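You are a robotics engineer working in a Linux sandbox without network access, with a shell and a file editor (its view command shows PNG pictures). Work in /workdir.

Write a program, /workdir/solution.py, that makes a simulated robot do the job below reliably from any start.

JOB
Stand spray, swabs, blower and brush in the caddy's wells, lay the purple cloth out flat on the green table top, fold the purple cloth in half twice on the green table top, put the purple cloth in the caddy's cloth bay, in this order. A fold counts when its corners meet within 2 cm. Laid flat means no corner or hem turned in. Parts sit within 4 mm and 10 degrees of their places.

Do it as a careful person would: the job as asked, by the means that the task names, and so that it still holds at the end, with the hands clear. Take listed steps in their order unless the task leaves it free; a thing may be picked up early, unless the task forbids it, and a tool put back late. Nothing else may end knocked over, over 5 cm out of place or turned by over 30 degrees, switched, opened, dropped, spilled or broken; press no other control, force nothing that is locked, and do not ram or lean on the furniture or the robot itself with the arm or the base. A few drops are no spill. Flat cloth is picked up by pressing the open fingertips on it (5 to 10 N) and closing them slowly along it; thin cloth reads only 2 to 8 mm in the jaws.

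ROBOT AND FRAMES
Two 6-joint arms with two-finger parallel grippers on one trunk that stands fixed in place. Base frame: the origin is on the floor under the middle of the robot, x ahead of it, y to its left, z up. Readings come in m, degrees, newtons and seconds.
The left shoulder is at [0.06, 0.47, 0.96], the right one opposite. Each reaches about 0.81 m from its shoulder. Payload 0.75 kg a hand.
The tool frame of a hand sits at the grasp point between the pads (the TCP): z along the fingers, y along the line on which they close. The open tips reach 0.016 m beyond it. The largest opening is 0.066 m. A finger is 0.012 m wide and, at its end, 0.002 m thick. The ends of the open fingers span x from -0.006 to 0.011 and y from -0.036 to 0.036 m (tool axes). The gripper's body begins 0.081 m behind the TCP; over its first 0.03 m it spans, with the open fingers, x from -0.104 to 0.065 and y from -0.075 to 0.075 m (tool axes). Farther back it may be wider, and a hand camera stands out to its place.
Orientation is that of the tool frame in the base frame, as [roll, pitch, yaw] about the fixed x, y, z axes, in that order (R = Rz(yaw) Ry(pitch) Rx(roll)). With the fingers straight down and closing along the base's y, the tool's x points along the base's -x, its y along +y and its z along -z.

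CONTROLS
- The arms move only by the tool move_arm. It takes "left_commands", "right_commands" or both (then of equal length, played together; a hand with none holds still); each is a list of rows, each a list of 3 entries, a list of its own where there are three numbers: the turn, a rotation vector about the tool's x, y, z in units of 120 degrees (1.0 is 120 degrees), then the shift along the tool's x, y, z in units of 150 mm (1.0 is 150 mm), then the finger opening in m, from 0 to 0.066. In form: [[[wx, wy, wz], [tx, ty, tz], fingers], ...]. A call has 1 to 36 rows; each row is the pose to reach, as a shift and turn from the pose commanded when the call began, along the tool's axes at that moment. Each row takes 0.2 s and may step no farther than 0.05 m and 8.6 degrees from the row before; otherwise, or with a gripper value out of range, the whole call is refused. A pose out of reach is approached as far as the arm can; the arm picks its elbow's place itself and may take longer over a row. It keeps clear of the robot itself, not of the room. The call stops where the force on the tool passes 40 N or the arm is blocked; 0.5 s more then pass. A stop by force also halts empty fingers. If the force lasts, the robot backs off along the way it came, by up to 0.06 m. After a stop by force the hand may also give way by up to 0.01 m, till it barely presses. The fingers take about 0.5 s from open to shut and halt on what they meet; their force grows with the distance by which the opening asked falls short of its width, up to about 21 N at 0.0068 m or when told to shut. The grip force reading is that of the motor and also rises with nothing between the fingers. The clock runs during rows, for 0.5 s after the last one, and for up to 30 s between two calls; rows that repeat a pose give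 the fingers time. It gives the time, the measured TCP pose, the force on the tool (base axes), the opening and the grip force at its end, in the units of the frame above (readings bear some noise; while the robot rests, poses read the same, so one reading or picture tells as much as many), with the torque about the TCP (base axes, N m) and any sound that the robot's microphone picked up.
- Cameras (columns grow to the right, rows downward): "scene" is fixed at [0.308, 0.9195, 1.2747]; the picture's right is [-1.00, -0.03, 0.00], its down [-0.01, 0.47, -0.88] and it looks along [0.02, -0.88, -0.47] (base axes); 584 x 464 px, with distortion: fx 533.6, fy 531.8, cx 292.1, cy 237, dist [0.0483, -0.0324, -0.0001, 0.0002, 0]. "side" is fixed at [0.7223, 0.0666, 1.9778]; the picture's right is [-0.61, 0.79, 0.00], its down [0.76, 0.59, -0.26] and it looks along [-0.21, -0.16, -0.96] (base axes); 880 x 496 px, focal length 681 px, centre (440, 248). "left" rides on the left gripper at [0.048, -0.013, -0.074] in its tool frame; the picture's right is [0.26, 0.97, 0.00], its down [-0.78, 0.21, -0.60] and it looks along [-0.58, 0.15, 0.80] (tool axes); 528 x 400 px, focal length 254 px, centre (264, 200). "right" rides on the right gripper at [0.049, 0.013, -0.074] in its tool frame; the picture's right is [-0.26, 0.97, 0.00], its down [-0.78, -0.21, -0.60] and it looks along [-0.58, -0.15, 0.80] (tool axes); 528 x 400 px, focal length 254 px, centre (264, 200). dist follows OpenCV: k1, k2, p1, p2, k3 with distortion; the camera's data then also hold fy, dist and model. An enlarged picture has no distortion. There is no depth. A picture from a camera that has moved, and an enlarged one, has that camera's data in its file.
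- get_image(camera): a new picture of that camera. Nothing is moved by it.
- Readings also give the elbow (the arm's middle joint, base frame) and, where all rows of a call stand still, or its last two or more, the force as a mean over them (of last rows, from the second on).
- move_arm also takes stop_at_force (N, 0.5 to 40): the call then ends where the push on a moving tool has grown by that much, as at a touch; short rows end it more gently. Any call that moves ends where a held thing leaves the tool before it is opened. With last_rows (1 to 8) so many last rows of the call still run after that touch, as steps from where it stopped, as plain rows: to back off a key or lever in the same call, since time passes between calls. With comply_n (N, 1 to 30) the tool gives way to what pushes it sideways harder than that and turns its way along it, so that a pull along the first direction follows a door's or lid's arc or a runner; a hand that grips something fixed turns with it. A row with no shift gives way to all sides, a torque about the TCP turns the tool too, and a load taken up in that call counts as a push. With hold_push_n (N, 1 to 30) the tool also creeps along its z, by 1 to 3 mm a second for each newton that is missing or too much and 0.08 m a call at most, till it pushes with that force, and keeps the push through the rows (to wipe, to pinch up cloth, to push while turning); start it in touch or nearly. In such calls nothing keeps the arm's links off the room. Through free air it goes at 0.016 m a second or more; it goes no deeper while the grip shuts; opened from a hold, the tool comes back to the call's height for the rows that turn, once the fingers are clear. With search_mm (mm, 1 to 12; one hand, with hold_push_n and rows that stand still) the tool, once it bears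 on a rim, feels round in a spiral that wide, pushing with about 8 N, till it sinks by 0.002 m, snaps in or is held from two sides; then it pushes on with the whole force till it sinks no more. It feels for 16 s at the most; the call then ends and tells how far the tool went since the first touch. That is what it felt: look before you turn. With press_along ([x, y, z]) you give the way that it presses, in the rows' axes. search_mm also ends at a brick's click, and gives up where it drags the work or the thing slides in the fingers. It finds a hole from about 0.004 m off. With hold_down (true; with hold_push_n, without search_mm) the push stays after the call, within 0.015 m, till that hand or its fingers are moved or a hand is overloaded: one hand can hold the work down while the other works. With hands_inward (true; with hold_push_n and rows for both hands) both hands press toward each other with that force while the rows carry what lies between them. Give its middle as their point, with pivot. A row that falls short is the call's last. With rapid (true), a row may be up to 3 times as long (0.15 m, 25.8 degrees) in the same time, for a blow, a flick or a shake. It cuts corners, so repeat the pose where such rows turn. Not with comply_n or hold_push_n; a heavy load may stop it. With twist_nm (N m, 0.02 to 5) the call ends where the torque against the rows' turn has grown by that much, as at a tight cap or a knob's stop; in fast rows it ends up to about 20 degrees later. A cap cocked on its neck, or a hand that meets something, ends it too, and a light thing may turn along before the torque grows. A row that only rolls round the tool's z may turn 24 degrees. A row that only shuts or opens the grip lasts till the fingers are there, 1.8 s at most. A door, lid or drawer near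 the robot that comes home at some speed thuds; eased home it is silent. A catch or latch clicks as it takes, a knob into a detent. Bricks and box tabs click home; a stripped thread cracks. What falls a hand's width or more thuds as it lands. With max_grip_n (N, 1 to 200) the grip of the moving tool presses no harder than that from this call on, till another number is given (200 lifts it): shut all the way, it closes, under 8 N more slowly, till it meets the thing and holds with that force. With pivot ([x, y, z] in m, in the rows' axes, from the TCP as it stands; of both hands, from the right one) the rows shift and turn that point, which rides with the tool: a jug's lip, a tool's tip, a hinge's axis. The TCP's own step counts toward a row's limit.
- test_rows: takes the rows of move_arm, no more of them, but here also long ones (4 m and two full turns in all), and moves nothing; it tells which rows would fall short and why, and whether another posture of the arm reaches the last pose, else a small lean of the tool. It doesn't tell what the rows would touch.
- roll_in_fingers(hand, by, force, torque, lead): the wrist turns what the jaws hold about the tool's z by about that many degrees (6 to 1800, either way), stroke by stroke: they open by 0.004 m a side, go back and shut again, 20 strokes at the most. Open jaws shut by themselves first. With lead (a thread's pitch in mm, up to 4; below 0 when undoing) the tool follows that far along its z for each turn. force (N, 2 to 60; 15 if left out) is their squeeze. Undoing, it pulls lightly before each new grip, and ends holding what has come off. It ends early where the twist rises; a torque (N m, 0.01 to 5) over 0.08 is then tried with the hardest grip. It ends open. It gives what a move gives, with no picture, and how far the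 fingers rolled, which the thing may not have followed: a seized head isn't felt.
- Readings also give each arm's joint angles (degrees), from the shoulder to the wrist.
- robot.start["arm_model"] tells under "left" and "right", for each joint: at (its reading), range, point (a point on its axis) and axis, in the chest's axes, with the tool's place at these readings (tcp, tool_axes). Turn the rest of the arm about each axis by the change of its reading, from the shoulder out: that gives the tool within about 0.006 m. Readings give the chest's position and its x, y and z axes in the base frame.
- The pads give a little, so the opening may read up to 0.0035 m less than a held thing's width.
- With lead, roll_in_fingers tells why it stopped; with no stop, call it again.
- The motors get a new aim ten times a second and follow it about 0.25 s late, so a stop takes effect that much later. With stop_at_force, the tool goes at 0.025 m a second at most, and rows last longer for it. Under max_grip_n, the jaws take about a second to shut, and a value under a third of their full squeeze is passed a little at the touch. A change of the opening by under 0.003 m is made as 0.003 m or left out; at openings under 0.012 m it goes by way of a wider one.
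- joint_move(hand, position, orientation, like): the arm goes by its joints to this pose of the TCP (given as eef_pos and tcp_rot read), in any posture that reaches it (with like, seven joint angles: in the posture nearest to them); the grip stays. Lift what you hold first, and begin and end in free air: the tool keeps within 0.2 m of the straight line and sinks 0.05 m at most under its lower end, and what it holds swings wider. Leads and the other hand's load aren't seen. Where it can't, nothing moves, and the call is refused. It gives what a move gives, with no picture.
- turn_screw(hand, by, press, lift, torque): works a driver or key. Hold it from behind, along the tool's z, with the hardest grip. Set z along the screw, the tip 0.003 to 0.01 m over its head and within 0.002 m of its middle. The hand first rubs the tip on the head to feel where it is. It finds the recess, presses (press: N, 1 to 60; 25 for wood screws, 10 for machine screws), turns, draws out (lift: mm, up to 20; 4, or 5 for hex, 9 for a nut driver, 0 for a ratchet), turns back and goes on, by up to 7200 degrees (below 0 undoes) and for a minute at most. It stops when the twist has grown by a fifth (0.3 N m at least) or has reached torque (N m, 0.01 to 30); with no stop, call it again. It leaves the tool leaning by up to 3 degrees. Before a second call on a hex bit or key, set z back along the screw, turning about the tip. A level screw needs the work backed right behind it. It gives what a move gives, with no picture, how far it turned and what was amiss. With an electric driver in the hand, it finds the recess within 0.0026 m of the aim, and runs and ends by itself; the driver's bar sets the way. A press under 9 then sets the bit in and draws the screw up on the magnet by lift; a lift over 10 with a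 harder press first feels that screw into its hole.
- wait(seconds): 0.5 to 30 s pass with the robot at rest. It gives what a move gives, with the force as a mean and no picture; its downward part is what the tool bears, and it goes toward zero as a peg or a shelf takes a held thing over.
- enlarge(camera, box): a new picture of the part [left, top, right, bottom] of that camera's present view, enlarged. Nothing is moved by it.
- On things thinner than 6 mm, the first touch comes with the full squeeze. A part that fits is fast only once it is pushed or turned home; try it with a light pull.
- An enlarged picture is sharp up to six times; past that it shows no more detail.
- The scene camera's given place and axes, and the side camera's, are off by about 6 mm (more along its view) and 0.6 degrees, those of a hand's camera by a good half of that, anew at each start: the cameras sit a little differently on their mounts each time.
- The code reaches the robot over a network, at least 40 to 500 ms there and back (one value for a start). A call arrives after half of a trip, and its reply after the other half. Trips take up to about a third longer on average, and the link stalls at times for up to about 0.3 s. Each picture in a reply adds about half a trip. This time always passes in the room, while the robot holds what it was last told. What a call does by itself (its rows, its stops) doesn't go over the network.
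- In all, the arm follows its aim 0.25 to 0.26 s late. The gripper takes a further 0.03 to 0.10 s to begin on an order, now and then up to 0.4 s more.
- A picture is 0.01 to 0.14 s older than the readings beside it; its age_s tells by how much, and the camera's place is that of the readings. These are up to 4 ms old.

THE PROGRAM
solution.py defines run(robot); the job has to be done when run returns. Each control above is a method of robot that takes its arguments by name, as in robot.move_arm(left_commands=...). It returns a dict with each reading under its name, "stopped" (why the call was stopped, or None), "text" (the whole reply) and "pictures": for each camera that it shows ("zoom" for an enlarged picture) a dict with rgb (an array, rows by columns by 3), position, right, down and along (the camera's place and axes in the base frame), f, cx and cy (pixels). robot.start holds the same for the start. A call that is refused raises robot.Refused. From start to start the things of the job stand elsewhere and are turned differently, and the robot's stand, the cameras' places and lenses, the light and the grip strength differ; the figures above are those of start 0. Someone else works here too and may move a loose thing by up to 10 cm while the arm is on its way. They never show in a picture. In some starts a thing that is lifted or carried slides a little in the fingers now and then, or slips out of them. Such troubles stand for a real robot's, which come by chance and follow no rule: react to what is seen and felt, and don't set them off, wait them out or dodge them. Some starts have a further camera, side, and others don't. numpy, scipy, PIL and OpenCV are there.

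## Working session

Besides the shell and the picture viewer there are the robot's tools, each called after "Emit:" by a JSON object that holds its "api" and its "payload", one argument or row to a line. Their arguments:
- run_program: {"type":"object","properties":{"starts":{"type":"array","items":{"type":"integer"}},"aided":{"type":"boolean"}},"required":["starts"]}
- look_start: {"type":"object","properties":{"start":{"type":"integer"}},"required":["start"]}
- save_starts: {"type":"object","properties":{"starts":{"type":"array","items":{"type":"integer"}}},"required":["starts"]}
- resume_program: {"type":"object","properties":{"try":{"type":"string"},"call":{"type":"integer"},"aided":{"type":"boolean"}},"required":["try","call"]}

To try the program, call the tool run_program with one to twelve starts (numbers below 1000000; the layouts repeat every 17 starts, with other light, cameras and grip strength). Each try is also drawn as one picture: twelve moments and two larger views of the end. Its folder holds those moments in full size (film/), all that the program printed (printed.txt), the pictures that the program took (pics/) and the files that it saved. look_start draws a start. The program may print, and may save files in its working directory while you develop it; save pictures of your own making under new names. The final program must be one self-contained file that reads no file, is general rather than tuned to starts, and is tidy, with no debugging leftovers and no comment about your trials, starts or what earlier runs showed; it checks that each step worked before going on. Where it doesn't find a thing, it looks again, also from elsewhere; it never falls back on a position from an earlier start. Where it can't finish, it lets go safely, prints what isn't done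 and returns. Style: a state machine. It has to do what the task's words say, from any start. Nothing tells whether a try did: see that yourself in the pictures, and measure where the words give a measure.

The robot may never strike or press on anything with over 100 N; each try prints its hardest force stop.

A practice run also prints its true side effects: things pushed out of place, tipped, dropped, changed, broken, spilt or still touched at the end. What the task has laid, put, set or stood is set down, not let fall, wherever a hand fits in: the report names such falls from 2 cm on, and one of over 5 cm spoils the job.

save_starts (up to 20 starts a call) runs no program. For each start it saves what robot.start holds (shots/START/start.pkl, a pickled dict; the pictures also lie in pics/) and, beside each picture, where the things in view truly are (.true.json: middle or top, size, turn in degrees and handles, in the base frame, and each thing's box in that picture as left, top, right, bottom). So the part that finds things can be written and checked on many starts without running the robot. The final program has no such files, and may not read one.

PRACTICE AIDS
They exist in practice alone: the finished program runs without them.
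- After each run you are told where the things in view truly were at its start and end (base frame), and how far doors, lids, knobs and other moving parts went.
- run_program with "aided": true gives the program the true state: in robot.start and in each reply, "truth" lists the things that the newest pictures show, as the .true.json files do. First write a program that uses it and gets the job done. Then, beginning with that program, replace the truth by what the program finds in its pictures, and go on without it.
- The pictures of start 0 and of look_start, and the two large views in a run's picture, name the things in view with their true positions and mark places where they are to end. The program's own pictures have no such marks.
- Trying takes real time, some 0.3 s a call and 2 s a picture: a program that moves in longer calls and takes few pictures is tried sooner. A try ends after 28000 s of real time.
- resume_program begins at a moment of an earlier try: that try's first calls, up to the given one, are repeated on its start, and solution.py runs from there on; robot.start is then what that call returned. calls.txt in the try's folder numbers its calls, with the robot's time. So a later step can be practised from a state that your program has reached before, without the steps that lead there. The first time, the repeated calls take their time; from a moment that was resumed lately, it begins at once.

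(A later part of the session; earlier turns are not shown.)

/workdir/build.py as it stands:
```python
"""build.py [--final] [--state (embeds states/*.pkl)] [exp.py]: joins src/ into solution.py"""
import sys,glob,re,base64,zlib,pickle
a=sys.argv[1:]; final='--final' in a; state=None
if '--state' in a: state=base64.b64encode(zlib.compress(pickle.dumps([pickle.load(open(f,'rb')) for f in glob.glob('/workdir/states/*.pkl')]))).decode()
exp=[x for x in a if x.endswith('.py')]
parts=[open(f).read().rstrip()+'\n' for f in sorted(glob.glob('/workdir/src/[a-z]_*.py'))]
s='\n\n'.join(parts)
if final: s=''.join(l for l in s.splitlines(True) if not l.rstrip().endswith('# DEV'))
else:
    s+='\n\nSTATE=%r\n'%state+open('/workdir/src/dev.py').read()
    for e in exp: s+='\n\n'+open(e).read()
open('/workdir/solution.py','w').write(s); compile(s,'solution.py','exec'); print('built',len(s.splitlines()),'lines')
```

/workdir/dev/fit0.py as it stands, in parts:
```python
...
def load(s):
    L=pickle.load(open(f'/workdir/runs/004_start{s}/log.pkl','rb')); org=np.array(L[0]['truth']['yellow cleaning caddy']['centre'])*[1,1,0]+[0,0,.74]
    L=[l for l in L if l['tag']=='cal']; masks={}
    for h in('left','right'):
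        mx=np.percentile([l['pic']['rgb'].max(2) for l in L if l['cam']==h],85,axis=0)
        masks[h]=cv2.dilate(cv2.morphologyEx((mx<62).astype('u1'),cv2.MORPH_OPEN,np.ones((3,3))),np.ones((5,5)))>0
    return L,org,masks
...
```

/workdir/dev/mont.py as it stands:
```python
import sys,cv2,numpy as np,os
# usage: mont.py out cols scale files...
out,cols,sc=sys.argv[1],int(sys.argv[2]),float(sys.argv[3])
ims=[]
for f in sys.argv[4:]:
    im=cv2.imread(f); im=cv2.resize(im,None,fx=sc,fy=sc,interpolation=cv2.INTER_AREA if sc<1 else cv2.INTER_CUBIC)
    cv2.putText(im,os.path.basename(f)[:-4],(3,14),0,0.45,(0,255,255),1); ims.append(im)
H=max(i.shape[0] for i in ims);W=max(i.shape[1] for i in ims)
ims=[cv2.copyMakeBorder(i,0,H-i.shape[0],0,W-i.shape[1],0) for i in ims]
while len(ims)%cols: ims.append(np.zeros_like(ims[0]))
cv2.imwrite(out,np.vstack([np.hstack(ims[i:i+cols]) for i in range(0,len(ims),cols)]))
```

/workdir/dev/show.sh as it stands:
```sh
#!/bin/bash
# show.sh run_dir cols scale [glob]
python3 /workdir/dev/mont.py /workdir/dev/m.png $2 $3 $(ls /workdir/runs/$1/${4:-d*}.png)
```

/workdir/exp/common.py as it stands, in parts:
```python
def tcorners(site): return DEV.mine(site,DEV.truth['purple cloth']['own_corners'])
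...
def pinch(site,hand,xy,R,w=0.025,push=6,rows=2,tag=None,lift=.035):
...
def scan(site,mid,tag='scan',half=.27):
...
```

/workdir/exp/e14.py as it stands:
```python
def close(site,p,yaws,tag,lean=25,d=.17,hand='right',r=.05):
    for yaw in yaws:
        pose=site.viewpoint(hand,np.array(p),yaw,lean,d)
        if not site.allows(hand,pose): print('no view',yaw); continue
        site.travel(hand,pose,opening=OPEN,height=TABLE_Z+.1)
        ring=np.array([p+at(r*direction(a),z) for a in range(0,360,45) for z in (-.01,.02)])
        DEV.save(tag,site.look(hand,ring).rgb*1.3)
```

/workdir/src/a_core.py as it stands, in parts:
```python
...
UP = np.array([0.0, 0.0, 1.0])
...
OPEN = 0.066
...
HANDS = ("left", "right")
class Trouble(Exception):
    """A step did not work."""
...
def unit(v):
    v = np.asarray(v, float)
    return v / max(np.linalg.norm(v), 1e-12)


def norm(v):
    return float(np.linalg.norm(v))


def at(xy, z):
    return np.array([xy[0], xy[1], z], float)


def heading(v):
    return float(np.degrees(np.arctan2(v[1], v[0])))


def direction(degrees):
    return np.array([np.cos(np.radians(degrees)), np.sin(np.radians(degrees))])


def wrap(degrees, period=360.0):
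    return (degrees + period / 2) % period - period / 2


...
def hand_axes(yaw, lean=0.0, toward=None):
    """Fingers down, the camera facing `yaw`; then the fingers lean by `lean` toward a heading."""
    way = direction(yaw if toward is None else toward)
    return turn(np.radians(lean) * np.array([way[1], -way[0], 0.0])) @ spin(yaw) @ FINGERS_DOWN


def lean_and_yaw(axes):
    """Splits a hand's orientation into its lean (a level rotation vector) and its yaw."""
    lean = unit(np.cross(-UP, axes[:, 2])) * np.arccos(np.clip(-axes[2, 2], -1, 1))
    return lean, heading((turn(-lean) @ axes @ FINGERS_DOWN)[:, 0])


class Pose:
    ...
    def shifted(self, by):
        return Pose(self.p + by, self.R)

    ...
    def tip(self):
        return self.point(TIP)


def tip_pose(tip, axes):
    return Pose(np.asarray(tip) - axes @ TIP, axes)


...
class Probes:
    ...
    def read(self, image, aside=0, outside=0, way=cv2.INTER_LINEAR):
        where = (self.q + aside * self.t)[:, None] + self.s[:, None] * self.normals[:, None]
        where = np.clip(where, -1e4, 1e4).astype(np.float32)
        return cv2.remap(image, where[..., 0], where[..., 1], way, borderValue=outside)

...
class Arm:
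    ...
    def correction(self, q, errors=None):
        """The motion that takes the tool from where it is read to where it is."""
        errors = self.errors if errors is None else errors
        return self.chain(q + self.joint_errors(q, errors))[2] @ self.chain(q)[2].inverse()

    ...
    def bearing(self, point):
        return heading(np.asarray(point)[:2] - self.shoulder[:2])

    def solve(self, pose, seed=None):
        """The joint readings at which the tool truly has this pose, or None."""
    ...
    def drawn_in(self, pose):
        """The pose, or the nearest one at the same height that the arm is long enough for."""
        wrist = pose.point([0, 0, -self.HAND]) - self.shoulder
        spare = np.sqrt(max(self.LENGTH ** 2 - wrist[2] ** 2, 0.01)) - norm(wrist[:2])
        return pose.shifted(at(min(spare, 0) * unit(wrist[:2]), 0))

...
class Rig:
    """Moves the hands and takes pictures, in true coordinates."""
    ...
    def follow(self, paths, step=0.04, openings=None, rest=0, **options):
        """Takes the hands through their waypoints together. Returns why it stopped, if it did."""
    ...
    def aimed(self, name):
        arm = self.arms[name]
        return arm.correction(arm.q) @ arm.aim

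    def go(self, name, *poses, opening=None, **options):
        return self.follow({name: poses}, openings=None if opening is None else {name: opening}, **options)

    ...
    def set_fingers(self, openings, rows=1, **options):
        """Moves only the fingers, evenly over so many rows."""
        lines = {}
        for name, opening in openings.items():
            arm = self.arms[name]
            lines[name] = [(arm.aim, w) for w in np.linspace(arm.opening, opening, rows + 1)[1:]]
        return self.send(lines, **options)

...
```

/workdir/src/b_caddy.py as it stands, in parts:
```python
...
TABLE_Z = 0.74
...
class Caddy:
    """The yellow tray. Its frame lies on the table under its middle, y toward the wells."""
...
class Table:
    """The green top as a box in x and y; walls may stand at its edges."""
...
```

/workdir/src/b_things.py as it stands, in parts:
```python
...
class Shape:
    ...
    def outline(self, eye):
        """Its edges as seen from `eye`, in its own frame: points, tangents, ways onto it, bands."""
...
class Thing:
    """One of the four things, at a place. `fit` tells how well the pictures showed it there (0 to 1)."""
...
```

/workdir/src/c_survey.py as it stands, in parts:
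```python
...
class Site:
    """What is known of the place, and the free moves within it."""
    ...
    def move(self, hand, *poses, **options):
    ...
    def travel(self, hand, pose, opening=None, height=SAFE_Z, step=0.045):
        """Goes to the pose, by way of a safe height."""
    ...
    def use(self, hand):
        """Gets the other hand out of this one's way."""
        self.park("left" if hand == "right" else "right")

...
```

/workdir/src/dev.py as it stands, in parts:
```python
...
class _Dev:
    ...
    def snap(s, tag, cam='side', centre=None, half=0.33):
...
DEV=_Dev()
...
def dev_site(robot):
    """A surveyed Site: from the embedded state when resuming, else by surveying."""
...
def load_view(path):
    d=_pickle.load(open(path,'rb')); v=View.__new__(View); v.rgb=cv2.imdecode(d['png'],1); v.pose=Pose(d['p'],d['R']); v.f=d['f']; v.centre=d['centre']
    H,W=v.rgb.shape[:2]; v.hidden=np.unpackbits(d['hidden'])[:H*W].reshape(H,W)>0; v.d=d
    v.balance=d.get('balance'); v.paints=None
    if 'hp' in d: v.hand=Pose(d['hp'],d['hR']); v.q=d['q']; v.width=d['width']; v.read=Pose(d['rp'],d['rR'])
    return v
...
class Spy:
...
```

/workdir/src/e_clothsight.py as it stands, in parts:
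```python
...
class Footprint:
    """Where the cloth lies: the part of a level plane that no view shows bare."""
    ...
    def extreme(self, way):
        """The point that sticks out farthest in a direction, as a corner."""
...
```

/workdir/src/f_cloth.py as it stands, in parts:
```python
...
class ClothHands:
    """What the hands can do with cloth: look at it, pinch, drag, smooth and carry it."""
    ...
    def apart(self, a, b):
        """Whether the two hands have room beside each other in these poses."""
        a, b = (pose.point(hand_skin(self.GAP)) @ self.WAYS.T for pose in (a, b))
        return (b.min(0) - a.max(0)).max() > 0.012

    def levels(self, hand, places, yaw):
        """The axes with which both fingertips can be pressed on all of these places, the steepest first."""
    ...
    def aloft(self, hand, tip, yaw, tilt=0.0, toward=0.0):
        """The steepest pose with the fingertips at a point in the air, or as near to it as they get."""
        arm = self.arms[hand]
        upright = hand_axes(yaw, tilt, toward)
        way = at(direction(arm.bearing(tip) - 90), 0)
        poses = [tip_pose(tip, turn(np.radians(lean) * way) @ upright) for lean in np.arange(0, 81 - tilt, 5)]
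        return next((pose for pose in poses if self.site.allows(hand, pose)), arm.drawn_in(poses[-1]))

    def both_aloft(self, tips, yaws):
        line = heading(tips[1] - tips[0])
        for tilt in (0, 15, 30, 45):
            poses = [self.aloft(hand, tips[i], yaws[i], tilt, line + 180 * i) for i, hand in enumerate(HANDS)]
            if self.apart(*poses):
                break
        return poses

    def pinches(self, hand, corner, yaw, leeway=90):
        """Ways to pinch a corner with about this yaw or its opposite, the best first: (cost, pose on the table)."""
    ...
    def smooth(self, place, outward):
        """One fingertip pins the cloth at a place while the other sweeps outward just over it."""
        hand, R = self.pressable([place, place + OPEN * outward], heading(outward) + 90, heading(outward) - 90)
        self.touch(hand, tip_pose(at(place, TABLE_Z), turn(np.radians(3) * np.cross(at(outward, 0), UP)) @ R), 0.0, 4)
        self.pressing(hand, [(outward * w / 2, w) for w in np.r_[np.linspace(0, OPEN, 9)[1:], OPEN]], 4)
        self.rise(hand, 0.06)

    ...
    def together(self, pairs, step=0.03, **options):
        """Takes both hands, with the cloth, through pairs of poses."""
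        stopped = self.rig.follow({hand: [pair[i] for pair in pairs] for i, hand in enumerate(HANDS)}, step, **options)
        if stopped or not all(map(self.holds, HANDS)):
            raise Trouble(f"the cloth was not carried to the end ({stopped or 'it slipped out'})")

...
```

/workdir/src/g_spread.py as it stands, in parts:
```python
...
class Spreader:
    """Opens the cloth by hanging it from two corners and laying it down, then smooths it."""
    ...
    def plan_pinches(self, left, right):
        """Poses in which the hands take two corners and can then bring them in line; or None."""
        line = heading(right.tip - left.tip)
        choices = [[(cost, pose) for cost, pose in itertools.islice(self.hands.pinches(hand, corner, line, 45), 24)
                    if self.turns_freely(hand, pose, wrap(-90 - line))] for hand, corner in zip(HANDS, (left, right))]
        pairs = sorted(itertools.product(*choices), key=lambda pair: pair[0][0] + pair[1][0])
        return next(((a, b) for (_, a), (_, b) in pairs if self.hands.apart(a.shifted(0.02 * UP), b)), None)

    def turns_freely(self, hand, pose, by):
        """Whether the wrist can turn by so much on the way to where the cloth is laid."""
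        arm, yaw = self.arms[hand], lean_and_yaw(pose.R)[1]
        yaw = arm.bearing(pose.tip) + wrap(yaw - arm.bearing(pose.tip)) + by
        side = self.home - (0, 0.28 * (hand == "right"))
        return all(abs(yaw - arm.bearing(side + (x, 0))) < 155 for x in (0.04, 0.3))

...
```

```bash
cd /workdir && cat src/b_things.py | head -80; cat exp/two.py
```

```text
# ------------------------------------------------------------------ the four things

TABLE_TINT = np.array([0.29, 0.40, 0.31])
# red and green share, and brightness beside the table's, once the picture is balanced on the table
PAINTS = {"table": (0.29, 0.40, 0.9), "blue": (0.215, 0.36, 0.95), "red": (0.6, 0.21, 0.6),
          "green": (0.225, 0.48, 0.7), "brown": (0.43, 0.355, 0.55), "white": (0.325, 0.355, 1.15),
          "dark": (0.33, 0.35, 0.3), "yellow": (0.48, 0.4, 1.0), "purple": (0.33, 0.24, 0.8)}


def paints_of(view):
    """The number of the paint that each pixel shows; hidden pixels have a number of their own."""
    if view.paints is None:
        f = cv2.GaussianBlur(view.rgb.astype(np.float32), (0, 0), 0.7) * view.balance + 0.005
        total = f.sum(2)
        red, green, light = f[..., 0] / total, f[..., 1] / total, np.log(np.maximum(total, 0.25))
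        trust = np.clip(total / 0.35, 0, 1) ** 2
        view.paints = np.uint8(np.argmin([trust * (((red - r) / 0.028) ** 2 + ((green - g) / 0.02) ** 2)
                                          + ((light - np.log(v)) / 0.3) ** 2 for r, g, v in PAINTS.values()], 0))
    return np.where(view.hidden, np.uint8(len(PAINTS)), view.paints)


class Shape:
    """A body of revolution. Its rings run from the foot up: height and radius in mm, and the paints above."""

    def __init__(self, key, key_z, rings):
        self.key, self.key_z = key, key_z
        self.z, self.r = np.array([ring[:2] for ring in rings], float).T / 1000
        self.paints = [ring[2].split() for ring in rings[:-1]]
        self.plain = np.array([len(paints) < 2 for paints in self.paints])
        self.height = self.z[-1]
        circle = np.c_[direction(np.arange(0, 360, 12)).T, np.zeros(30)]
        self.rings = self.r[:, None, None] * circle + self.z[:, None, None] * UP
        self.levels = np.linspace(0, self.height, 16)
        self.radii = np.array([max(self.radius(z + np.linspace(-0.004, 0.004, 9))) for z in self.levels])
        # by band and paint: whether they match, and what such a pixel counts
        self.matches = np.array([[p in paints for p in [*PAINTS, None]] for paints in self.paints])
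        weights = [1.0 if paints == [key] else 0.6 if key in paints else 0.05 * len(paints) for paints in self.paints]
        against = [-0.4 if p == "dark" else -1.0 for p in PAINTS] + [0.0]
        self.gains = np.r_[[np.zeros(len(against))], np.where(self.matches, 1, against) * np.c_[weights]]

    def radius(self, z):
        return np.interp(z, self.z[1:-1], self.r[1:-1], left=0, right=0)

    def outline(self, eye):
        """Its edges as seen from `eye`, in its own frame: points, tangents, ways onto it, bands."""
        dz, dr, parts = np.diff(self.z), np.diff(self.r), []
        out, facing = norm(eye[:2]), heading(eye)
        level = dz * self.r[:-1] + dr * (eye[2] - self.z[:-1])
        for i in range(len(dz)):
            if dz[i] > 0.002 and abs(level[i]) < dz[i] * out:
                shares = np.arange(0.001, dz[i], 0.002)[:, None] / dz[i]
                for sign in (-1, 1):
                    way = at(direction(facing + sign * np.degrees(np.arccos(level[i] / dz[i] / out))), 0)
                    parts += [(self.r[i] * way + self.z[i] * UP + share * (dr[i] * way + dz[i] * UP),
                               unit(dr[i] * way + dz[i] * UP), -way, i) for share in shares]
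            for angle in np.arange(0, 360, 0.14 / self.r[i]) if i else ():
                way = at(direction(facing + angle), 0)
                below, above = dz[i - 1:i + 1] * out * np.cos(np.radians(angle)) > level[i - 1:i + 1]
                if below != above or (above and self.paints[i - 1] != self.paints[i] and self.plain[i - 1:i + 1].all()):
                    band = i if above and not (below and self.paints[i - 1] == [self.key]) else i - 1
                    onto = unit(dr[band] * way + dz[band] * UP) * (1 if band == i else -1)
                    parts.append((self.r[i] * way + self.z[i] * UP, np.cross(UP, way), onto, band))
        points, tangents, inward, bands = map(np.array, zip(*parts))
        sight = (eye - points) / np.linalg.norm(eye - points, axis=1, keepdims=True)
        ray = points[:, None] + np.arange(0.002, 0.11, 0.002)[:, None] * sight[:, None]
        seen = (np.hypot(ray[..., 0], ray[..., 1]) > self.radius(ray[..., 2]) - 0.0003).all(1)
        return points[seen], tangents[seen], inward[seen], bands[seen]


SHAPES = {
    "spray": Shape("blue", 0.045, [
        (0, 0, "blue"), (0, 17, "blue"), (14, 17, "blue white dark"), (52, 17, "blue"), (67.1, 17, "blue"),
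        (72.6, 9, "white"), (85.6, 8.9, "white"), (86.6, 6.4, "white"), (98.8, 6.4, "white"), (100, 5.2, "white"),
        (100, 0, "")]),
    "swabs": Shape("green", 0.068, [
        (0, 0, "white"), (0, 22.2, "white"), (16, 22.2, "white green"), (58, 22.2, "white"), (63.9, 22.4, "green"),
        (64, 22.8, "green"), (73, 22.8, "green"), (74, 21.8, "green"), (74, 0, "")]),
    "blower": Shape("red", 0.043, [
        (0, 0, "red"), (0, 14, "red"), (19.3, 14.1, "red"), (27.4, 20.9, "red"), (40, 24.3, "red"), (49.8, 24.2, "red"),
        (62.3, 19.9, "red"), (72, 8.8, "dark"), (76.4, 8.7, "dark"), (76.5, 4.4, "dark"), (108, 1.8, "dark"),
W=.04; DEPTH=.036
def upright(site,hand,tip,yaw,least=0):
    arm=site.arms[hand]
    for lean in range(least,95,5):
        pose=tip_pose(tip,hand_axes(yaw,lean,arm.bearing(tip)))
        if site.allows(hand,pose): return pose
    print('no lean',hand,tip,yaw); return arm.drawn_in(tip_pose(tip,hand_axes(yaw,80,arm.bearing(tip))))
def plan(site,hand,c,w=W,want=0,flip=True,m=.005):
    b=heading(c.inward); u,v=direction(b-45),direction(b+45); opts=[]
    for d in range(-180,180,15):
        dev=abs(wrap(d-want,180 if flip else 360)); x,y=direction(b+d),direction(b+d+90)
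        g=c.tip+sum(a*(m+(w/2+.002)*abs(y@a)+.006*abs(x@a)) for a in (u,v))
        for lean in (0,10,-10,20,-20,30,-30,38,-38): opts.append(((dev/30)**2+(lean/25)**2+.3*(abs(wrap(b+d-site.arms[hand].bearing(g)))/120)**2,g,hand_axes(b+d,lean)))
    for cost,g,R in sorted(opts,key=lambda o:o[0]):
        if site.allows(hand,tip_pose(at(g,TABLE_Z-.012),R),tip_pose(at(g,TABLE_Z+.05),R)): return g,R
    raise Trouble('no plan')
def grab(site,hand,c,tag=None,w=W,**k):
    rig=site.rig; arm=site.arms[hand]; g,R=k['pose'] if 'pose' in k else plan(site,hand,c,w,**k)
    for k in range(3):
        site.travel(hand,tip_pose(at(g,TABLE_Z+.05),R),opening=w,height=TABLE_Z+.13); arm.aim=arm.read
        low=tip_pose(at(g,TABLE_Z+.008),R); rig.go(hand,low,step=.02); rig.settle(hand,low,tries=1)
        o=dict(hold_push_n=8,press_along=(-UP@arm.aim.R).tolist())
        rig.send({hand:[(arm.aim,w)]*6},**o); a=np.degrees(np.arcsin(arm.pose.R[2,1]))
        if tag: DEV.save(tag+'_pre',rig.look(hand).rgb)
        rig.set_fingers({hand:0},rows=3,**o)
        rig.go(hand,rig.aimed(hand).shifted(UP*.04),step=.02); arm.aim=arm.read
        print('grab',hand,g.round(3),'yaw %.0f lean %.0f tilt %.1f'%(lean_and_yaw(R)[1],np.degrees(norm(lean_and_yaw(R)[0])),a),arm.width,arm.squeeze,'z %.3f'%(arm.pose.tip[2]-TABLE_Z))
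        if arm.width>.0012: return wrap(lean_and_yaw(R)[1]-heading(c.inward)) if c else 0
        rig.set_fingers({hand:w})
    raise Trouble('no grab')
def release(site,hands,w=W,press=True):
    rig=site.rig
    for h in hands:
        arm=site.arms[h]
        if press:
            o=dict(hold_push_n=3,press_along=(-UP@arm.aim.R).tolist())
            rig.send({h:[(arm.aim,0)]*4},**o); rig.set_fingers({h:w},rows=3)
        else: rig.set_fingers({h:w*.6})
    rig.follow({h:[site.arms[h].drawn_in(rig.aimed(h).shifted(UP*.09))] for h in hands},step=.025)
    for h in hands: site.arms[h].aim=site.arms[h].read
def both(site,marks,yaws,step=.03):
    """marks: (left tip, right tip) list"""
    paths={h:[upright(site,h,np.array(m[i],float),yaws[i]) for m in marks] for i,h in enumerate(HANDS)}
    print('leans',[[int(np.degrees(norm(lean_and_yaw(p.R)[0]))+.5) for p in paths[h]] for h in HANDS],site.rig.follow(paths,step=step),[a.width for a in site.arms.values()])
def line(x,y,span,h): return (np.array([x,y,TABLE_Z+h]),np.array([x,y-span,TABLE_Z+h]))
def both_snap(tag): DEV.snap(tag); DEV.snap(tag,'scene')
def pair(site,A,B,wl,wr,w=W,tag=''):
    rig=site.rig
    site.travel('right',tip_pose([.45,-.38,1.0],hand_axes(0)))
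    grab(site,'left',A,tag='l'+tag,want=wl,flip=False,w=w); grab(site,'right',B,tag='r'+tag,want=wr,w=w)
    L,R=[site.arms[h].pose.tip for h in HANDS]; yaws=[lean_and_yaw(site.arms[h].pose.R)[1] for h in HANDS]
    rot=wrap(-90-heading(R-L)); print('pair',L,R,norm(L-R),yaws,rot)
    return L,R,[y+rot for y in yaws]
def untuck(site,tip,inward,depth=.085,high=.06,back=.07,along=True):
    rig=site.rig; g=np.array(tip)+depth*inward; b=heading(inward)+(90 if along else 0)
    R=best_axes(site,'right',[g,g+back*inward],b)
    grab(site,'right',None,pose=(g,R))
    rig.go('right',tip_pose(at(g+.2*back*inward,TABLE_Z+high),R),step=.025); both_snap('up')
    rig.go('right',tip_pose(at(g+back*inward,TABLE_Z+.012),R),step=.025)
    release(site,['right'],press=False)
def slide(site,hand,a,b,push=3,w=0,yaw=None):
    rig=site.rig; arm=site.arms[hand]; a,b=np.array(a),np.array(b); R=best_axes(site,hand,[a,b],yaw)
    site.travel(hand,tip_pose(at(a,TABLE_Z+.04),R),opening=w,height=TABLE_Z+.07); arm.aim=arm.read
    low=tip_pose(at(a,TABLE_Z+.008),R); rig.go(hand,low,step=.02); rig.settle(hand,low,tries=1); p0=arm.pose.tip
    o=dict(hold_push_n=push,press_along=(-UP@arm.aim.R).tolist())
    rig.send({hand:[(arm.aim,w)]*4},**o); p1=arm.pose.tip; n=int(norm(b-a)/.01)+1
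    rig.send({hand:[(arm.aim.shifted(at((b-a)*(i+1)/n,0)),w) for i in range(n)]},**o); p2=arm.pose.tip; f=arm.force
    rig.go(hand,rig.aimed(hand).shifted(UP*.06),step=.025); arm.aim=arm.read
    print('slide',a.round(3),((b-a)*1e3).round(),'did',((p1-p0)*1e3).round(),((p2-p1)*1e3).round(),f)
```

```bash
cd /workdir && cat > dev/off.py <<'EOF'
"""offline helpers: from off import *; site=off_site('runs/X')"""
import sys,glob,pickle,os
sys.path.insert(0,'/workdir')
src='\n\n'.join(open(f).read() for f in sorted(glob.glob('/workdir/src/[a-z]_*.py')))+'\nSTATE=None\n'+open('/workdir/src/dev.py').read()
open('/tmp/off_src.py','w').write(src)
exec(compile(src,'/tmp/off_src.py','exec'))
def off_site(path):
    S=pickle.load(open(path if path.endswith('.pkl') else path+'/state.pkl','rb'))
    for h in HANDS: S['start']['pictures'][h]['rgb']=np.zeros((400,528,3),'u1')
    class _R: start=S['start']
    rig=Rig(_R); site=Site(rig)
    for h,a in rig.arms.items():
        a.errors=S['errors'][h]; site.fingers[h]=np.unpackbits(S['fingers'][h])[:400*528].reshape(400,528)>0
    site.balance=S.get('balance',site.balance); site.caddy=Caddy(*S['caddy']); site.table=Table.__new__(Table); site.table.low,site.table.high=S['table']
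    return site
def off_foot(files):
    views=[load_view(f) for f in files]
    rough=Footprint(views[:1],[.45,-.2],.42,cell=.003)
    reach=np.linalg.norm(rough.outline-rough.middle,axis=1).max()+.025
    return Footprint(views,rough.middle,reach+.02),views
EOF
cat > /tmp/t.py <<'EOF'
import sys; sys.path.insert(0,'/workdir/dev')
from off import *
site=off_site('runs/034_start3'); fp,views=off_foot(sorted(glob.glob('runs/034_start3/v*scan.pkl')))
H=ClothHands(site); S=Spreader(H); print(site.caddy.place,site.table.low,site.table.high,S.home)
A=fp.extreme(direction(135)); B=fp.extreme(direction(-135))
for c in (A,B): print(c.tip,heading(c.inward),c.angle,c.quality)
line=heading(B.tip-A.tip)
for hand,c in zip(HANDS,(A,B)):
    L=list(itertools.islice(H.pinches(hand,c,line,45),24))
    print(hand,[(round(k,1),round(lean_and_yaw(p.R)[1]),round(np.degrees(norm(lean_and_yaw(p.R)[0]))),S.turns_freely(hand,p,wrap(-90-line))) for k,p in L])
print(S.plan_pinches(A,B))
site.things['brush']=Thing('brush',np.array([.306,.041,.74]))
print(S.plan_pinches(A,B))
EOF
python3 /tmp/t.py
```

```text
[ 0.4977  0.1925 -0.001 ] [ 0.276 -0.644] [0.796 0.424] [ 0.298  -0.0275]
[0.3156 0.0241] -47.983868773813654 100.48802711741232 0.2335467961655729
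[ 0.2958 -0.2797] 43.856445217734674 96.16500022256298 0.7176229076538028
left [(np.float64(0.1), -94, 0, True), (np.float64(0.1), -94, 10, True), (np.float64(0.1), -94, 10, True), (np.float64(0.3), -94, 20, True), (np.float64(0.6), -94, 30, True), (np.float64(0.8), -94, 37, True), (np.float64(0.6), -79, 0, True), (np.float64(0.6), -79, 10, True), (np.float64(0.6), -79, 10, True), (np.float64(0.8), -79, 20, True), (np.float64(1.1), -79, 30, True), (np.float64(1.3), -79, 37, True), (np.float64(1.5), -79, 43, True), (np.float64(0.7), -109, 0, True), (np.float64(0.7), -109, 10, True), (np.float64(0.7), -109, 10, True), (np.float64(0.9), -109, 20, True), (np.float64(1.2), -109, 30, True), (np.float64(1.4), -109, 37, True), (np.float64(0.9), 86, 0, True), (np.float64(1.0), 86, 10, True), (np.float64(1.0), 86, 10, True), (np.float64(1.2), 86, 20, True), (np.float64(1.4), 86, 30, True)]
right [(np.float64(0.1), 86, 0, True), (np.float64(0.2), 86, 10, True), (np.float64(0.2), 86, 10, True), (np.float64(0.3), 86, 20, True), (np.float64(0.3), 86, 20, True), (np.float64(0.6), 86, 30, True), (np.float64(0.6), 86, 30, True), (np.float64(0.8), 86, 37, True), (np.float64(1.0), 86, 43, True), (np.float64(0.6), 71, 0, True), (np.float64(0.7), 71, 10, True), (np.float64(0.7), 71, 10, True), (np.float64(0.8), 71, 20, True), (np.float64(0.8), 71, 20, True), (np.float64(1.1), 71, 30, True), (np.float64(1.1), 71, 30, True), (np.float64(1.3), 71, 37, True), (np.float64(0.7), 101, 0, True), (np.float64(0.8), 101, 10, True), (np.float64(0.8), 101, 10, True), (np.float64(1.0), 101, 20, True), (np.float64(1.0), 101, 20, True), (np.float64(1.2), 101, 30, True), (np.float64(1.2), 101, 30, True)]
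(<off.Pose object at 0x7fb722764dd0>, <off.Pose object at 0x7fb7227640b0>)
None
```

```bash
cd /workdir && cat > src/h_fold.py <<'EOF'
# ------------------------------------------------------------------ folding the cloth

class Folder:
    """Folds the cloth: lifts it by its middle line, so that the halves hang alike, and draws it onto the table."""

    INSET = 0.016       # from a hem to the middle of the fingers
    DESCENT = ((0.2, 0.165), (0.16, 0.125), (0.1, 0.08), (0.04, 0.035), (0.0, 0.014))   # way left, and height

    def __init__(self, spreader):
        self.spreader, self.hands, self.site, self.arms = spreader, spreader.hands, spreader.site, spreader.arms

    def take(self, left, right, line):
        """Pinches both ends of a line across the cloth, with wrists that can turn it to the heading `line`."""
        hands, along = self.hands, unit(right - left)
        by, choices = wrap(line - heading(along)), []
        for hand, place in zip(HANDS, (left + self.INSET * along, right - self.INSET * along)):
            wrists = {yaw: wrap(yaw - self.arms[hand].bearing(place)) for yaw in heading(along) + np.array([0, 180])}
            choices.append([(1 - R[2, 2] ** 2 + (wrist / 300) ** 2, tip_pose(at(place, TABLE_Z), R))
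                            for yaw, wrist in wrists.items() if abs(wrist + by) < 140
                            for R in hands.levels(hand, [place], yaw)])
        pairs = sorted(itertools.product(*choices), key=lambda pair: pair[0][0] + pair[1][0])
        poses = next(((a, b) for (_, a), (_, b) in pairs if hands.apart(a.shifted(0.02 * UP), b)), None)
        if poses is None:
            raise Trouble("the hands cannot both get to the middle of the cloth")
        self.site.travel("right", hands.aloft("right", at(right + 0.2 * along, TABLE_Z + 0.2), lean_and_yaw(poses[1].R)[1]))
        for hand, pose, inward in zip(HANDS, poses, (along, -along)):
            hands.pinch(hand, pose, inward)

    def draw_down(self, goal, line, way):
        """Lifts what the hands hold, and draws it `way` onto the table until the left hand is at the goal."""
        hands = self.hands
        a, b = (self.arms[hand].pose.tip[:2] for hand in HANDS)
        yaws, by = np.array([lean_and_yaw(self.arms[hand].pose.R)[1] for hand in HANDS]), wrap(line - heading(b - a))
        first, last = (a + b) / 2, goal + norm(b - a) / 2 * direction(line)

        def pair(middle, share, height):
            half = norm(b - a) / 2 * direction(heading(b - a) + share * by)
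            return hands.both_aloft([at(middle + side * half, TABLE_Z + height) for side in (-1, 1)], yaws + share * by)

        start = last - self.DESCENT[0][0] * way
        hands.together([pair(first, 0, 0.08), pair(first, 0, 0.175)])
        DEV.snap("up", "scene")  # DEV
        hands.together([pair(first + share * (start - first), share, 0.175) for share in (0.25, 0.5, 0.75, 1)], rest=3)
        DEV.snap("hang", "scene")  # DEV
        hands.together([pair(last - left * way, 1, height) for left, height in self.DESCENT])
        DEV.snap("down")  # DEV
        self.site.rig.set_fingers(dict.fromkeys(HANDS, 0.02), rows=2)
        self.site.rig.follow({hand: [arm.drawn_in(self.site.rig.aimed(hand).shifted(0.08 * UP))]
                              for hand, arm in self.arms.items()}, step=0.025)
        hands.middle = last - 0.075 * way
EOF
cat > exp/r.py <<'EOF'
def run(robot):
    robot=Spy(robot); site=dev_site(robot); H=ClothHands(site); S=Spreader(H); F=Folder(S); rig=site.rig
    H.middle=np.array([.45,-.14]); site.use('left')
    R=hand_axes(-30,0); site.travel('left',tip_pose([.306,.041,.88],R),opening=.05); site.move('left',tip_pose([.306,.041,.775],R),step=.02); rig.set_fingers({'left':0},rows=2)
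    site.travel('left',tip_pose([.5,.27,.81],R),height=.95); rig.set_fingers({'left':OPEN}); rig.go('left',tip_pose([.5,.27,.95],R))
    out=direction(145)
    for k in range(2):
        DEV.snap('iron'); T=tcorners(site)[1]
        if T[0]<.325 and T[1]>-.005: break
        H.smooth(T[:2]-(.018 if k==0 else .04)*out,out)
    fp=H.scan(); T=tcorners(site)[:,:2]
    def edge(fp,p,way): 
        pts=fp.outline[abs((fp.outline-p)@[way[1],-way[0]])<.002]; return pts[(pts@way).argmax()]
    a=edge(fp,(T[1]+T[2])/2,np.array([0,1.])); b=edge(fp,T[0]+(.152,0),np.array([0,-1.])); print('mid',a,b)
    F.take(a,b,0); F.draw_down(S.home+(.025,-.0),0,np.array([0,1.]))
    fp=H.scan(); T=tcorners(site)[:,:2]
    m=np.array([(T[1,0]+T[0,0])/2,fp.middle[1]]); a=edge(fp,m,np.array([0,1.])); b=edge(fp,m,np.array([0,-1.])); print('mid',a,b,DEV.calls)
    F.take(a,b,-90); F.draw_down(S.home+(.02,-.02),-90,np.array([-1.,0]))
    fp=H.scan()
    print('END',DEV.calls)
EOF
python3 build.py --state exp/common.py exp/e14.py exp/r.py
```

```text
built 2329 lines
```

Emit:
{"api": "resume_program", "payload": {
  "try": "033_start3",
  "call": 244,
  "aided": true
}}

```text
start 3: the program crashed; ended at 466 s after 23 calls; force stops 0; side effects: none; picture: runs/035_start3/film.png
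truly, at the start (base frame, m): blue spray bottle middle [0.345, 0.308, 0.79], turned 56.0 degrees; white swab pot middle [0.314, 0.147, 0.777], turned -174.0 degrees; red dust blower middle [0.334, 0.236, 0.794], turned -68.0 degrees; dusting brush middle [0.306, 0.041, 0.793], turned -149.0 degrees; purple cloth middle [0.588, -0.215, 0.753], its own corners [[0.579, -0.1, 0.75], [0.541, -0.179, 0.741], [0.562, -0.341, 0.741], [0.681, -0.206, 0.741]], 24% lying open; green table top top [0.536, -0.108, 0.74], turned 90.0 degrees; caddy's cloth bay top [0.5, 0.126, 0.744], turned -90.0 degrees; yellow cleaning caddy middle [0.5, 0.19, 0.753], turned -90.0 degrees
truly, at the end (base frame, m): blue spray bottle middle [0.345, 0.308, 0.79], turned 56.0 degrees; white swab pot middle [0.314, 0.147, 0.777], turned -174.0 degrees; red dust blower middle [0.334, 0.236, 0.794], turned -68.0 degrees; dusting brush middle [0.502, 0.271, 0.815], turned -149.0 degrees; purple cloth middle [0.452, -0.137, 0.742], its own corners [[0.294, -0.285, 0.746], [0.311, 0.007, 0.761], [0.615, 0.015, 0.741], [0.562, -0.253, 0.741]], 94% lying open; green table top top [0.536, -0.108, 0.74], turned 90.0 degrees; caddy's cloth bay top [0.5, 0.126, 0.744], turned -90.0 degrees; yellow cleaning caddy middle [0.5, 0.19, 0.753], turned -90.0 degrees
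  snap 0 iron [[0.295, -0.285, 0.747], [0.358, -0.031, 0.751], [0.615, 0.014, 0.741], [0.562, -0.253, 0.741]] 0.93 0.759 {}
  snap 1 iron [[0.294, -0.285, 0.746], [0.311, 0.007, 0.761], [0.615, 0.015, 0.741], [0.562, -0.253, 0.741]] 0.94 0.761 {}
   scan d002 area 1.02  open 0.94 [[291, -282, 6], [309, 10, 21], [613, 17, 1], [559, -251, 1]]
mid [0.4624 0.0235] [ 0.4422 -0.2863]
Traceback (most recent call last):
  File "solution.py", line 2324, in run
    F.take(a,b,0); F.draw_down(S.home+(.025,-.0),0,np.array([0,1.]))
    ~~~~~~^^^^^^^
  File "solution.py", line 1986, in take
    raise Trouble("the hands cannot both get to the middle of the cloth")
<run_path>.Trouble: the hands cannot both get to the middle of the cloth
```

```bash
cd /workdir && cat > /tmp/t.py <<'EOF'
import sys; sys.path.insert(0,'/workdir/dev')
from off import *
site=off_site('runs/035_start3')
H=ClothHands(site); S=Spreader(H); F=Folder(S)
left=np.array([0.4624,0.0235]); right=np.array([ 0.4422,-0.2863]); along=unit(right-left)
for inset in (.016,.022,.03,.04):
  for hand,place in zip(HANDS,(left+inset*along,right-.016*along)):
    for yaw in heading(along)+np.array([0,180]):
        print(inset,hand,round(yaw),round(wrap(yaw-site.arms[hand].bearing(place))),[round(np.degrees(np.arccos(-R[2,2]))) for R in H.levels(hand,[place],yaw)])
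EOF
python3 /tmp/t.py; python3 - <<'EOF'
import json,glob
seen={}
for s in range(17):
    T=json.load(open(f'/workdir/shots/{s}/pics/000_scene.true.json'))['things']
    tb=[x for x in T if 'table' in x['name']]; c=[x for x in T if x['name']=='yellow cleaning caddy']; cl=[x for x in T if x['name']=='purple cloth']
    print(s, tb and round(tb[0]['top'][0]-.2515,3), c and c[0]['centre'][:2], cl and cl[0]['centre'][:2])
EOF
```

```text
0.016 left -94 -45 []
0.016 left 86 135 []
0.016 right -94 -121 [0, 10, 10, 20, 20, 30, 30, 37, 43]
0.016 right 86 59 [0, 10, 10, 20, 20, 30, 30, 37, 43]
0.022 left -94 -44 []
0.022 left 86 136 []
0.022 right -94 -121 [0, 10, 10, 20, 20, 30, 30, 37, 43]
0.022 right 86 59 [0, 10, 10, 20, 20, 30, 30, 37, 43]
0.03 left -94 -44 [20, 30, 37]
0.03 left 86 136 [20, 30]
0.03 right -94 -121 [0, 10, 10, 20, 20, 30, 30, 37, 43]
0.03 right 86 59 [0, 10, 10, 20, 20, 30, 30, 37, 43]
0.04 left -94 -43 [20, 30, 37]
0.04 left 86 137 [20, 30]
0.04 right -94 -121 [0, 10, 10, 20, 20, 30, 30, 37, 43]
0.04 right 86 59 [0, 10, 10, 20, 20, 30, 30, 37, 43]
0 0.335 [0.55, 0.19] [0.571, -0.291]
1 0.285 [0.5, 0.14] [0.583, -0.287]
2 0.334 [0.55, 0.19] [0.514, -0.256]
3 0.285 [0.5, 0.19] [0.588, -0.215]
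4 0.285 [0.5, 0.19] [0.505, -0.21]
5 0.286 [0.5, 0.19] [0.552, -0.198]
6 0.234 [0.45, 0.14] [0.443, -0.366]
7 0.234 [0.45, 0.19] [0.426, -0.286]
8 0.334 [0.55, 0.14] [0.645, -0.292]
9 0.285 [0.5, 0.14] [0.533, -0.367]
10 0.286 [0.5, 0.19] [0.547, -0.225]
11 0.285 [0.5, 0.19] [0.555, -0.207]
12 0.234 [0.45, 0.19] [0.48, -0.183]
13 0.334 [0.55, 0.19] [0.568, -0.193]
14 0.184 [0.4, 0.19] [0.395, -0.216]
15 0.285 [0.5, 0.19] [0.568, -0.251]
16 0.285 [0.5, 0.19] [0.475, -0.177]
```

```bash
cd /workdir && sed -i 's/    F.take(a,b,0);/    F.take(a-(0,.015),b,0);/; s/F.draw_down(S.home+(.025,-.0),0/F.draw_down(S.home+(.035,-.0),0/' exp/r.py && python3 build.py --state exp/common.py exp/e14.py exp/r.py; cat > /tmp/t.py <<'EOF'
import sys; sys.path.insert(0,'/workdir/dev')
from off import *
site=off_site('runs/035_start3')
H=ClothHands(site); S=Spreader(H); F=Folder(S)
class Fake:
    class Refused(Exception): pass
def send(rows,**o):
    for n,l in rows.items():
        a=site.arms[n]; a.aim,a.opening=l[-1]; a.read=a.aim; a.q=a.solve(a.correction(a.q)@a.aim,a.q); a.width=.002 if a.opening==0 else a.opening
    print('send',{n:(len(l),site.arms[n].pose.tip.round(3),round(lean_and_yaw(l[-1][0].R)[1]),round(np.degrees(norm(lean_and_yaw(l[-1][0].R)[0])))) for n,l in rows.items()}) if len(rows)>1 else None
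    return dict(stopped=None)
site.rig.send=send; DEV.fixed={}
F.take(np.array([0.4624,0.0085]),np.array([ 0.4422,-0.2863]),0); F.draw_down(S.home+(.035,0),0,np.array([0,1.]))
F.take(np.array([0.465,-.02]),np.array([ 0.465,-0.17]),-90); F.draw_down(S.home+(.02,-.02),-90,np.array([-1.,0]))
EOF
python3 /tmp/t.py
```

```text
built 2329 lines
   pinch left [ 0.461 -0.007] yaw -94 lean 20 0.002
   pinch right [ 0.443 -0.27 ] yaw -94 lean 0 0.002
send {'left': (6, array([ 0.461, -0.007,  0.915]), -93, 16), 'right': (6, array([ 0.444, -0.27 ,  0.915]), -92, 2)}
send {'left': (20, array([ 0.333, -0.228,  0.915]), 1, 51), 'right': (20, array([ 0.597, -0.228,  0.915]), 1, 5)}
send {'left': (12, array([ 0.333, -0.027,  0.754]), 1, 14), 'right': (12, array([ 0.596, -0.027,  0.754]), 7, 34)}
send {'left': (2, array([ 0.333, -0.027,  0.754]), 1, 14), 'right': (2, array([ 0.597, -0.028,  0.754]), 7, 34)}
send {'left': (4, array([ 0.333, -0.027,  0.834]), 1, 14), 'right': (4, array([ 0.597, -0.027,  0.834]), 6, 34)}
   pinch left [ 0.465 -0.036] yaw -90 lean 30 0.002
   pinch right [ 0.465 -0.154] yaw -90 lean 10 0.002
send {'left': (7, array([ 0.465, -0.036,  0.915]), -89, 32), 'right': (7, array([ 0.465, -0.154,  0.915]), -87, 28)}
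send {'left': (8, array([ 0.518, -0.048,  0.915]), -91, 34), 'right': (8, array([ 0.518, -0.165,  0.915]), -88, 13)}
send {'left': (12, array([ 0.318, -0.047,  0.754]), -88, 31), 'right': (12, array([ 0.317, -0.166,  0.754]), -86, 29)}
send {'left': (2, array([ 0.318, -0.048,  0.754]), -88, 31), 'right': (2, array([ 0.318, -0.166,  0.754]), -86, 29)}
send {'left': (4, array([ 0.318, -0.048,  0.834]), -88, 32), 'right': (4, array([ 0.318, -0.166,  0.834]), -86, 29)}
```

Emit:
{"api": "resume_program", "payload": {
  "try": "033_start3",
  "call": 244,
  "aided": true
}}

```text
start 3: the program ran to its end; ended at 583 s after 80 calls; force stops 0; side effects: none; picture: runs/036_start3/film.png
truly, at the start (base frame, m): blue spray bottle middle [0.345, 0.308, 0.79], turned 56.0 degrees; white swab pot middle [0.314, 0.147, 0.777], turned -174.0 degrees; red dust blower middle [0.334, 0.236, 0.794], turned -68.0 degrees; dusting brush middle [0.306, 0.041, 0.793], turned -149.0 degrees; purple cloth middle [0.588, -0.215, 0.753], its own corners [[0.579, -0.1, 0.75], [0.541, -0.179, 0.741], [0.562, -0.341, 0.741], [0.681, -0.206, 0.741]], 24% lying open; green table top top [0.536, -0.108, 0.74], turned 90.0 degrees; caddy's cloth bay top [0.5, 0.126, 0.744], turned -90.0 degrees; yellow cleaning caddy middle [0.5, 0.19, 0.753], turned -90.0 degrees
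truly, at the end (base frame, m): blue spray bottle middle [0.345, 0.308, 0.79], turned 56.0 degrees; white swab pot middle [0.314, 0.147, 0.777], turned -174.0 degrees; red dust blower middle [0.334, 0.236, 0.794], turned -68.0 degrees; dusting brush middle [0.502, 0.272, 0.815], turned -149.0 degrees; purple cloth middle [0.402, -0.074, 0.748], its own corners [[0.445, -0.187, 0.759], [0.419, -0.144, 0.741], [0.409, -0.057, 0.741], [0.501, -0.016, 0.75]], 31% lying open; green table top top [0.536, -0.108, 0.74], turned 90.0 degrees; caddy's cloth bay top [0.5, 0.126, 0.744], turned -90.0 degrees; yellow cleaning caddy middle [0.5, 0.19, 0.753], turned -90.0 degrees
  snap 0 iron [[0.295, -0.285, 0.747], [0.358, -0.031, 0.751], [0.615, 0.014, 0.741], [0.562, -0.253, 0.741]] 0.93 0.759 {}
  snap 1 iron [[0.294, -0.285, 0.746], [0.309, 0.01, 0.758], [0.615, 0.014, 0.741], [0.562, -0.253, 0.741]] 0.94 0.758 {}
   scan d002 area 1.02  open 0.94 [[291, -282, 6], [307, 13, 18], [613, 16, 1], [559, -251, 1]]
mid [0.4612 0.0239] [ 0.4421 -0.2857]
   pinch left [ 0.46  -0.007] yaw -94 lean 20 0.0017
   pinch right [ 0.443 -0.27 ] yaw -94 lean 0 0.0019
  snap 3 up [[0.41, -0.293, 0.772], [0.425, -0.003, 0.769], [0.468, 0.019, 0.762], [0.425, -0.269, 0.781]] 0.09 0.924 {}
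  snap 4 hang [[0.614, -0.267, 0.774], [0.322, -0.262, 0.789], [0.301, -0.224, 0.778], [0.588, -0.253, 0.78]] 0.12 0.931 {}
  snap 5 down [[0.636, -0.151, 0.757], [0.337, -0.163, 0.766], [0.314, -0.161, 0.744], [0.622, -0.147, 0.755]] 0.47 0.786 {}
   scan d006 area 0.53  open 0.5 [[633, -149, 17], [334, -161, 25], [312, -159, 4], [619, -145, 15]]
mid [ 0.4853 -0.0058] [ 0.482  -0.1608] 52
   pinch left [ 0.485 -0.022] yaw -91 lean 30 0.0017
   pinch right [ 0.482 -0.145] yaw -91 lean 10 0.008
  snap 7 up [[0.498, -0.157, 0.788], [0.445, -0.162, 0.782], [0.435, -0.104, 0.741], [0.534, -0.065, 0.743]] 0.13 0.926 {}
  snap 8 hang [[0.542, -0.174, 0.801], [0.488, -0.191, 0.795], [0.458, -0.055, 0.741], [0.546, -0.049, 0.741]] 0.11 0.94 {}
  snap 9 down [[0.445, -0.187, 0.758], [0.419, -0.144, 0.741], [0.409, -0.057, 0.74], [0.501, -0.016, 0.749]] 0.29 0.787 {}
   scan d010 area 0.33  open 0.31 [[442, -184, 19], [416, -141, 1], [406, -54, 1], [499, -14, 10]]
END 80
```

```bash
cd /workdir; dev/show.sh 036_start3 4 0.9
```

```text
(no output)
```

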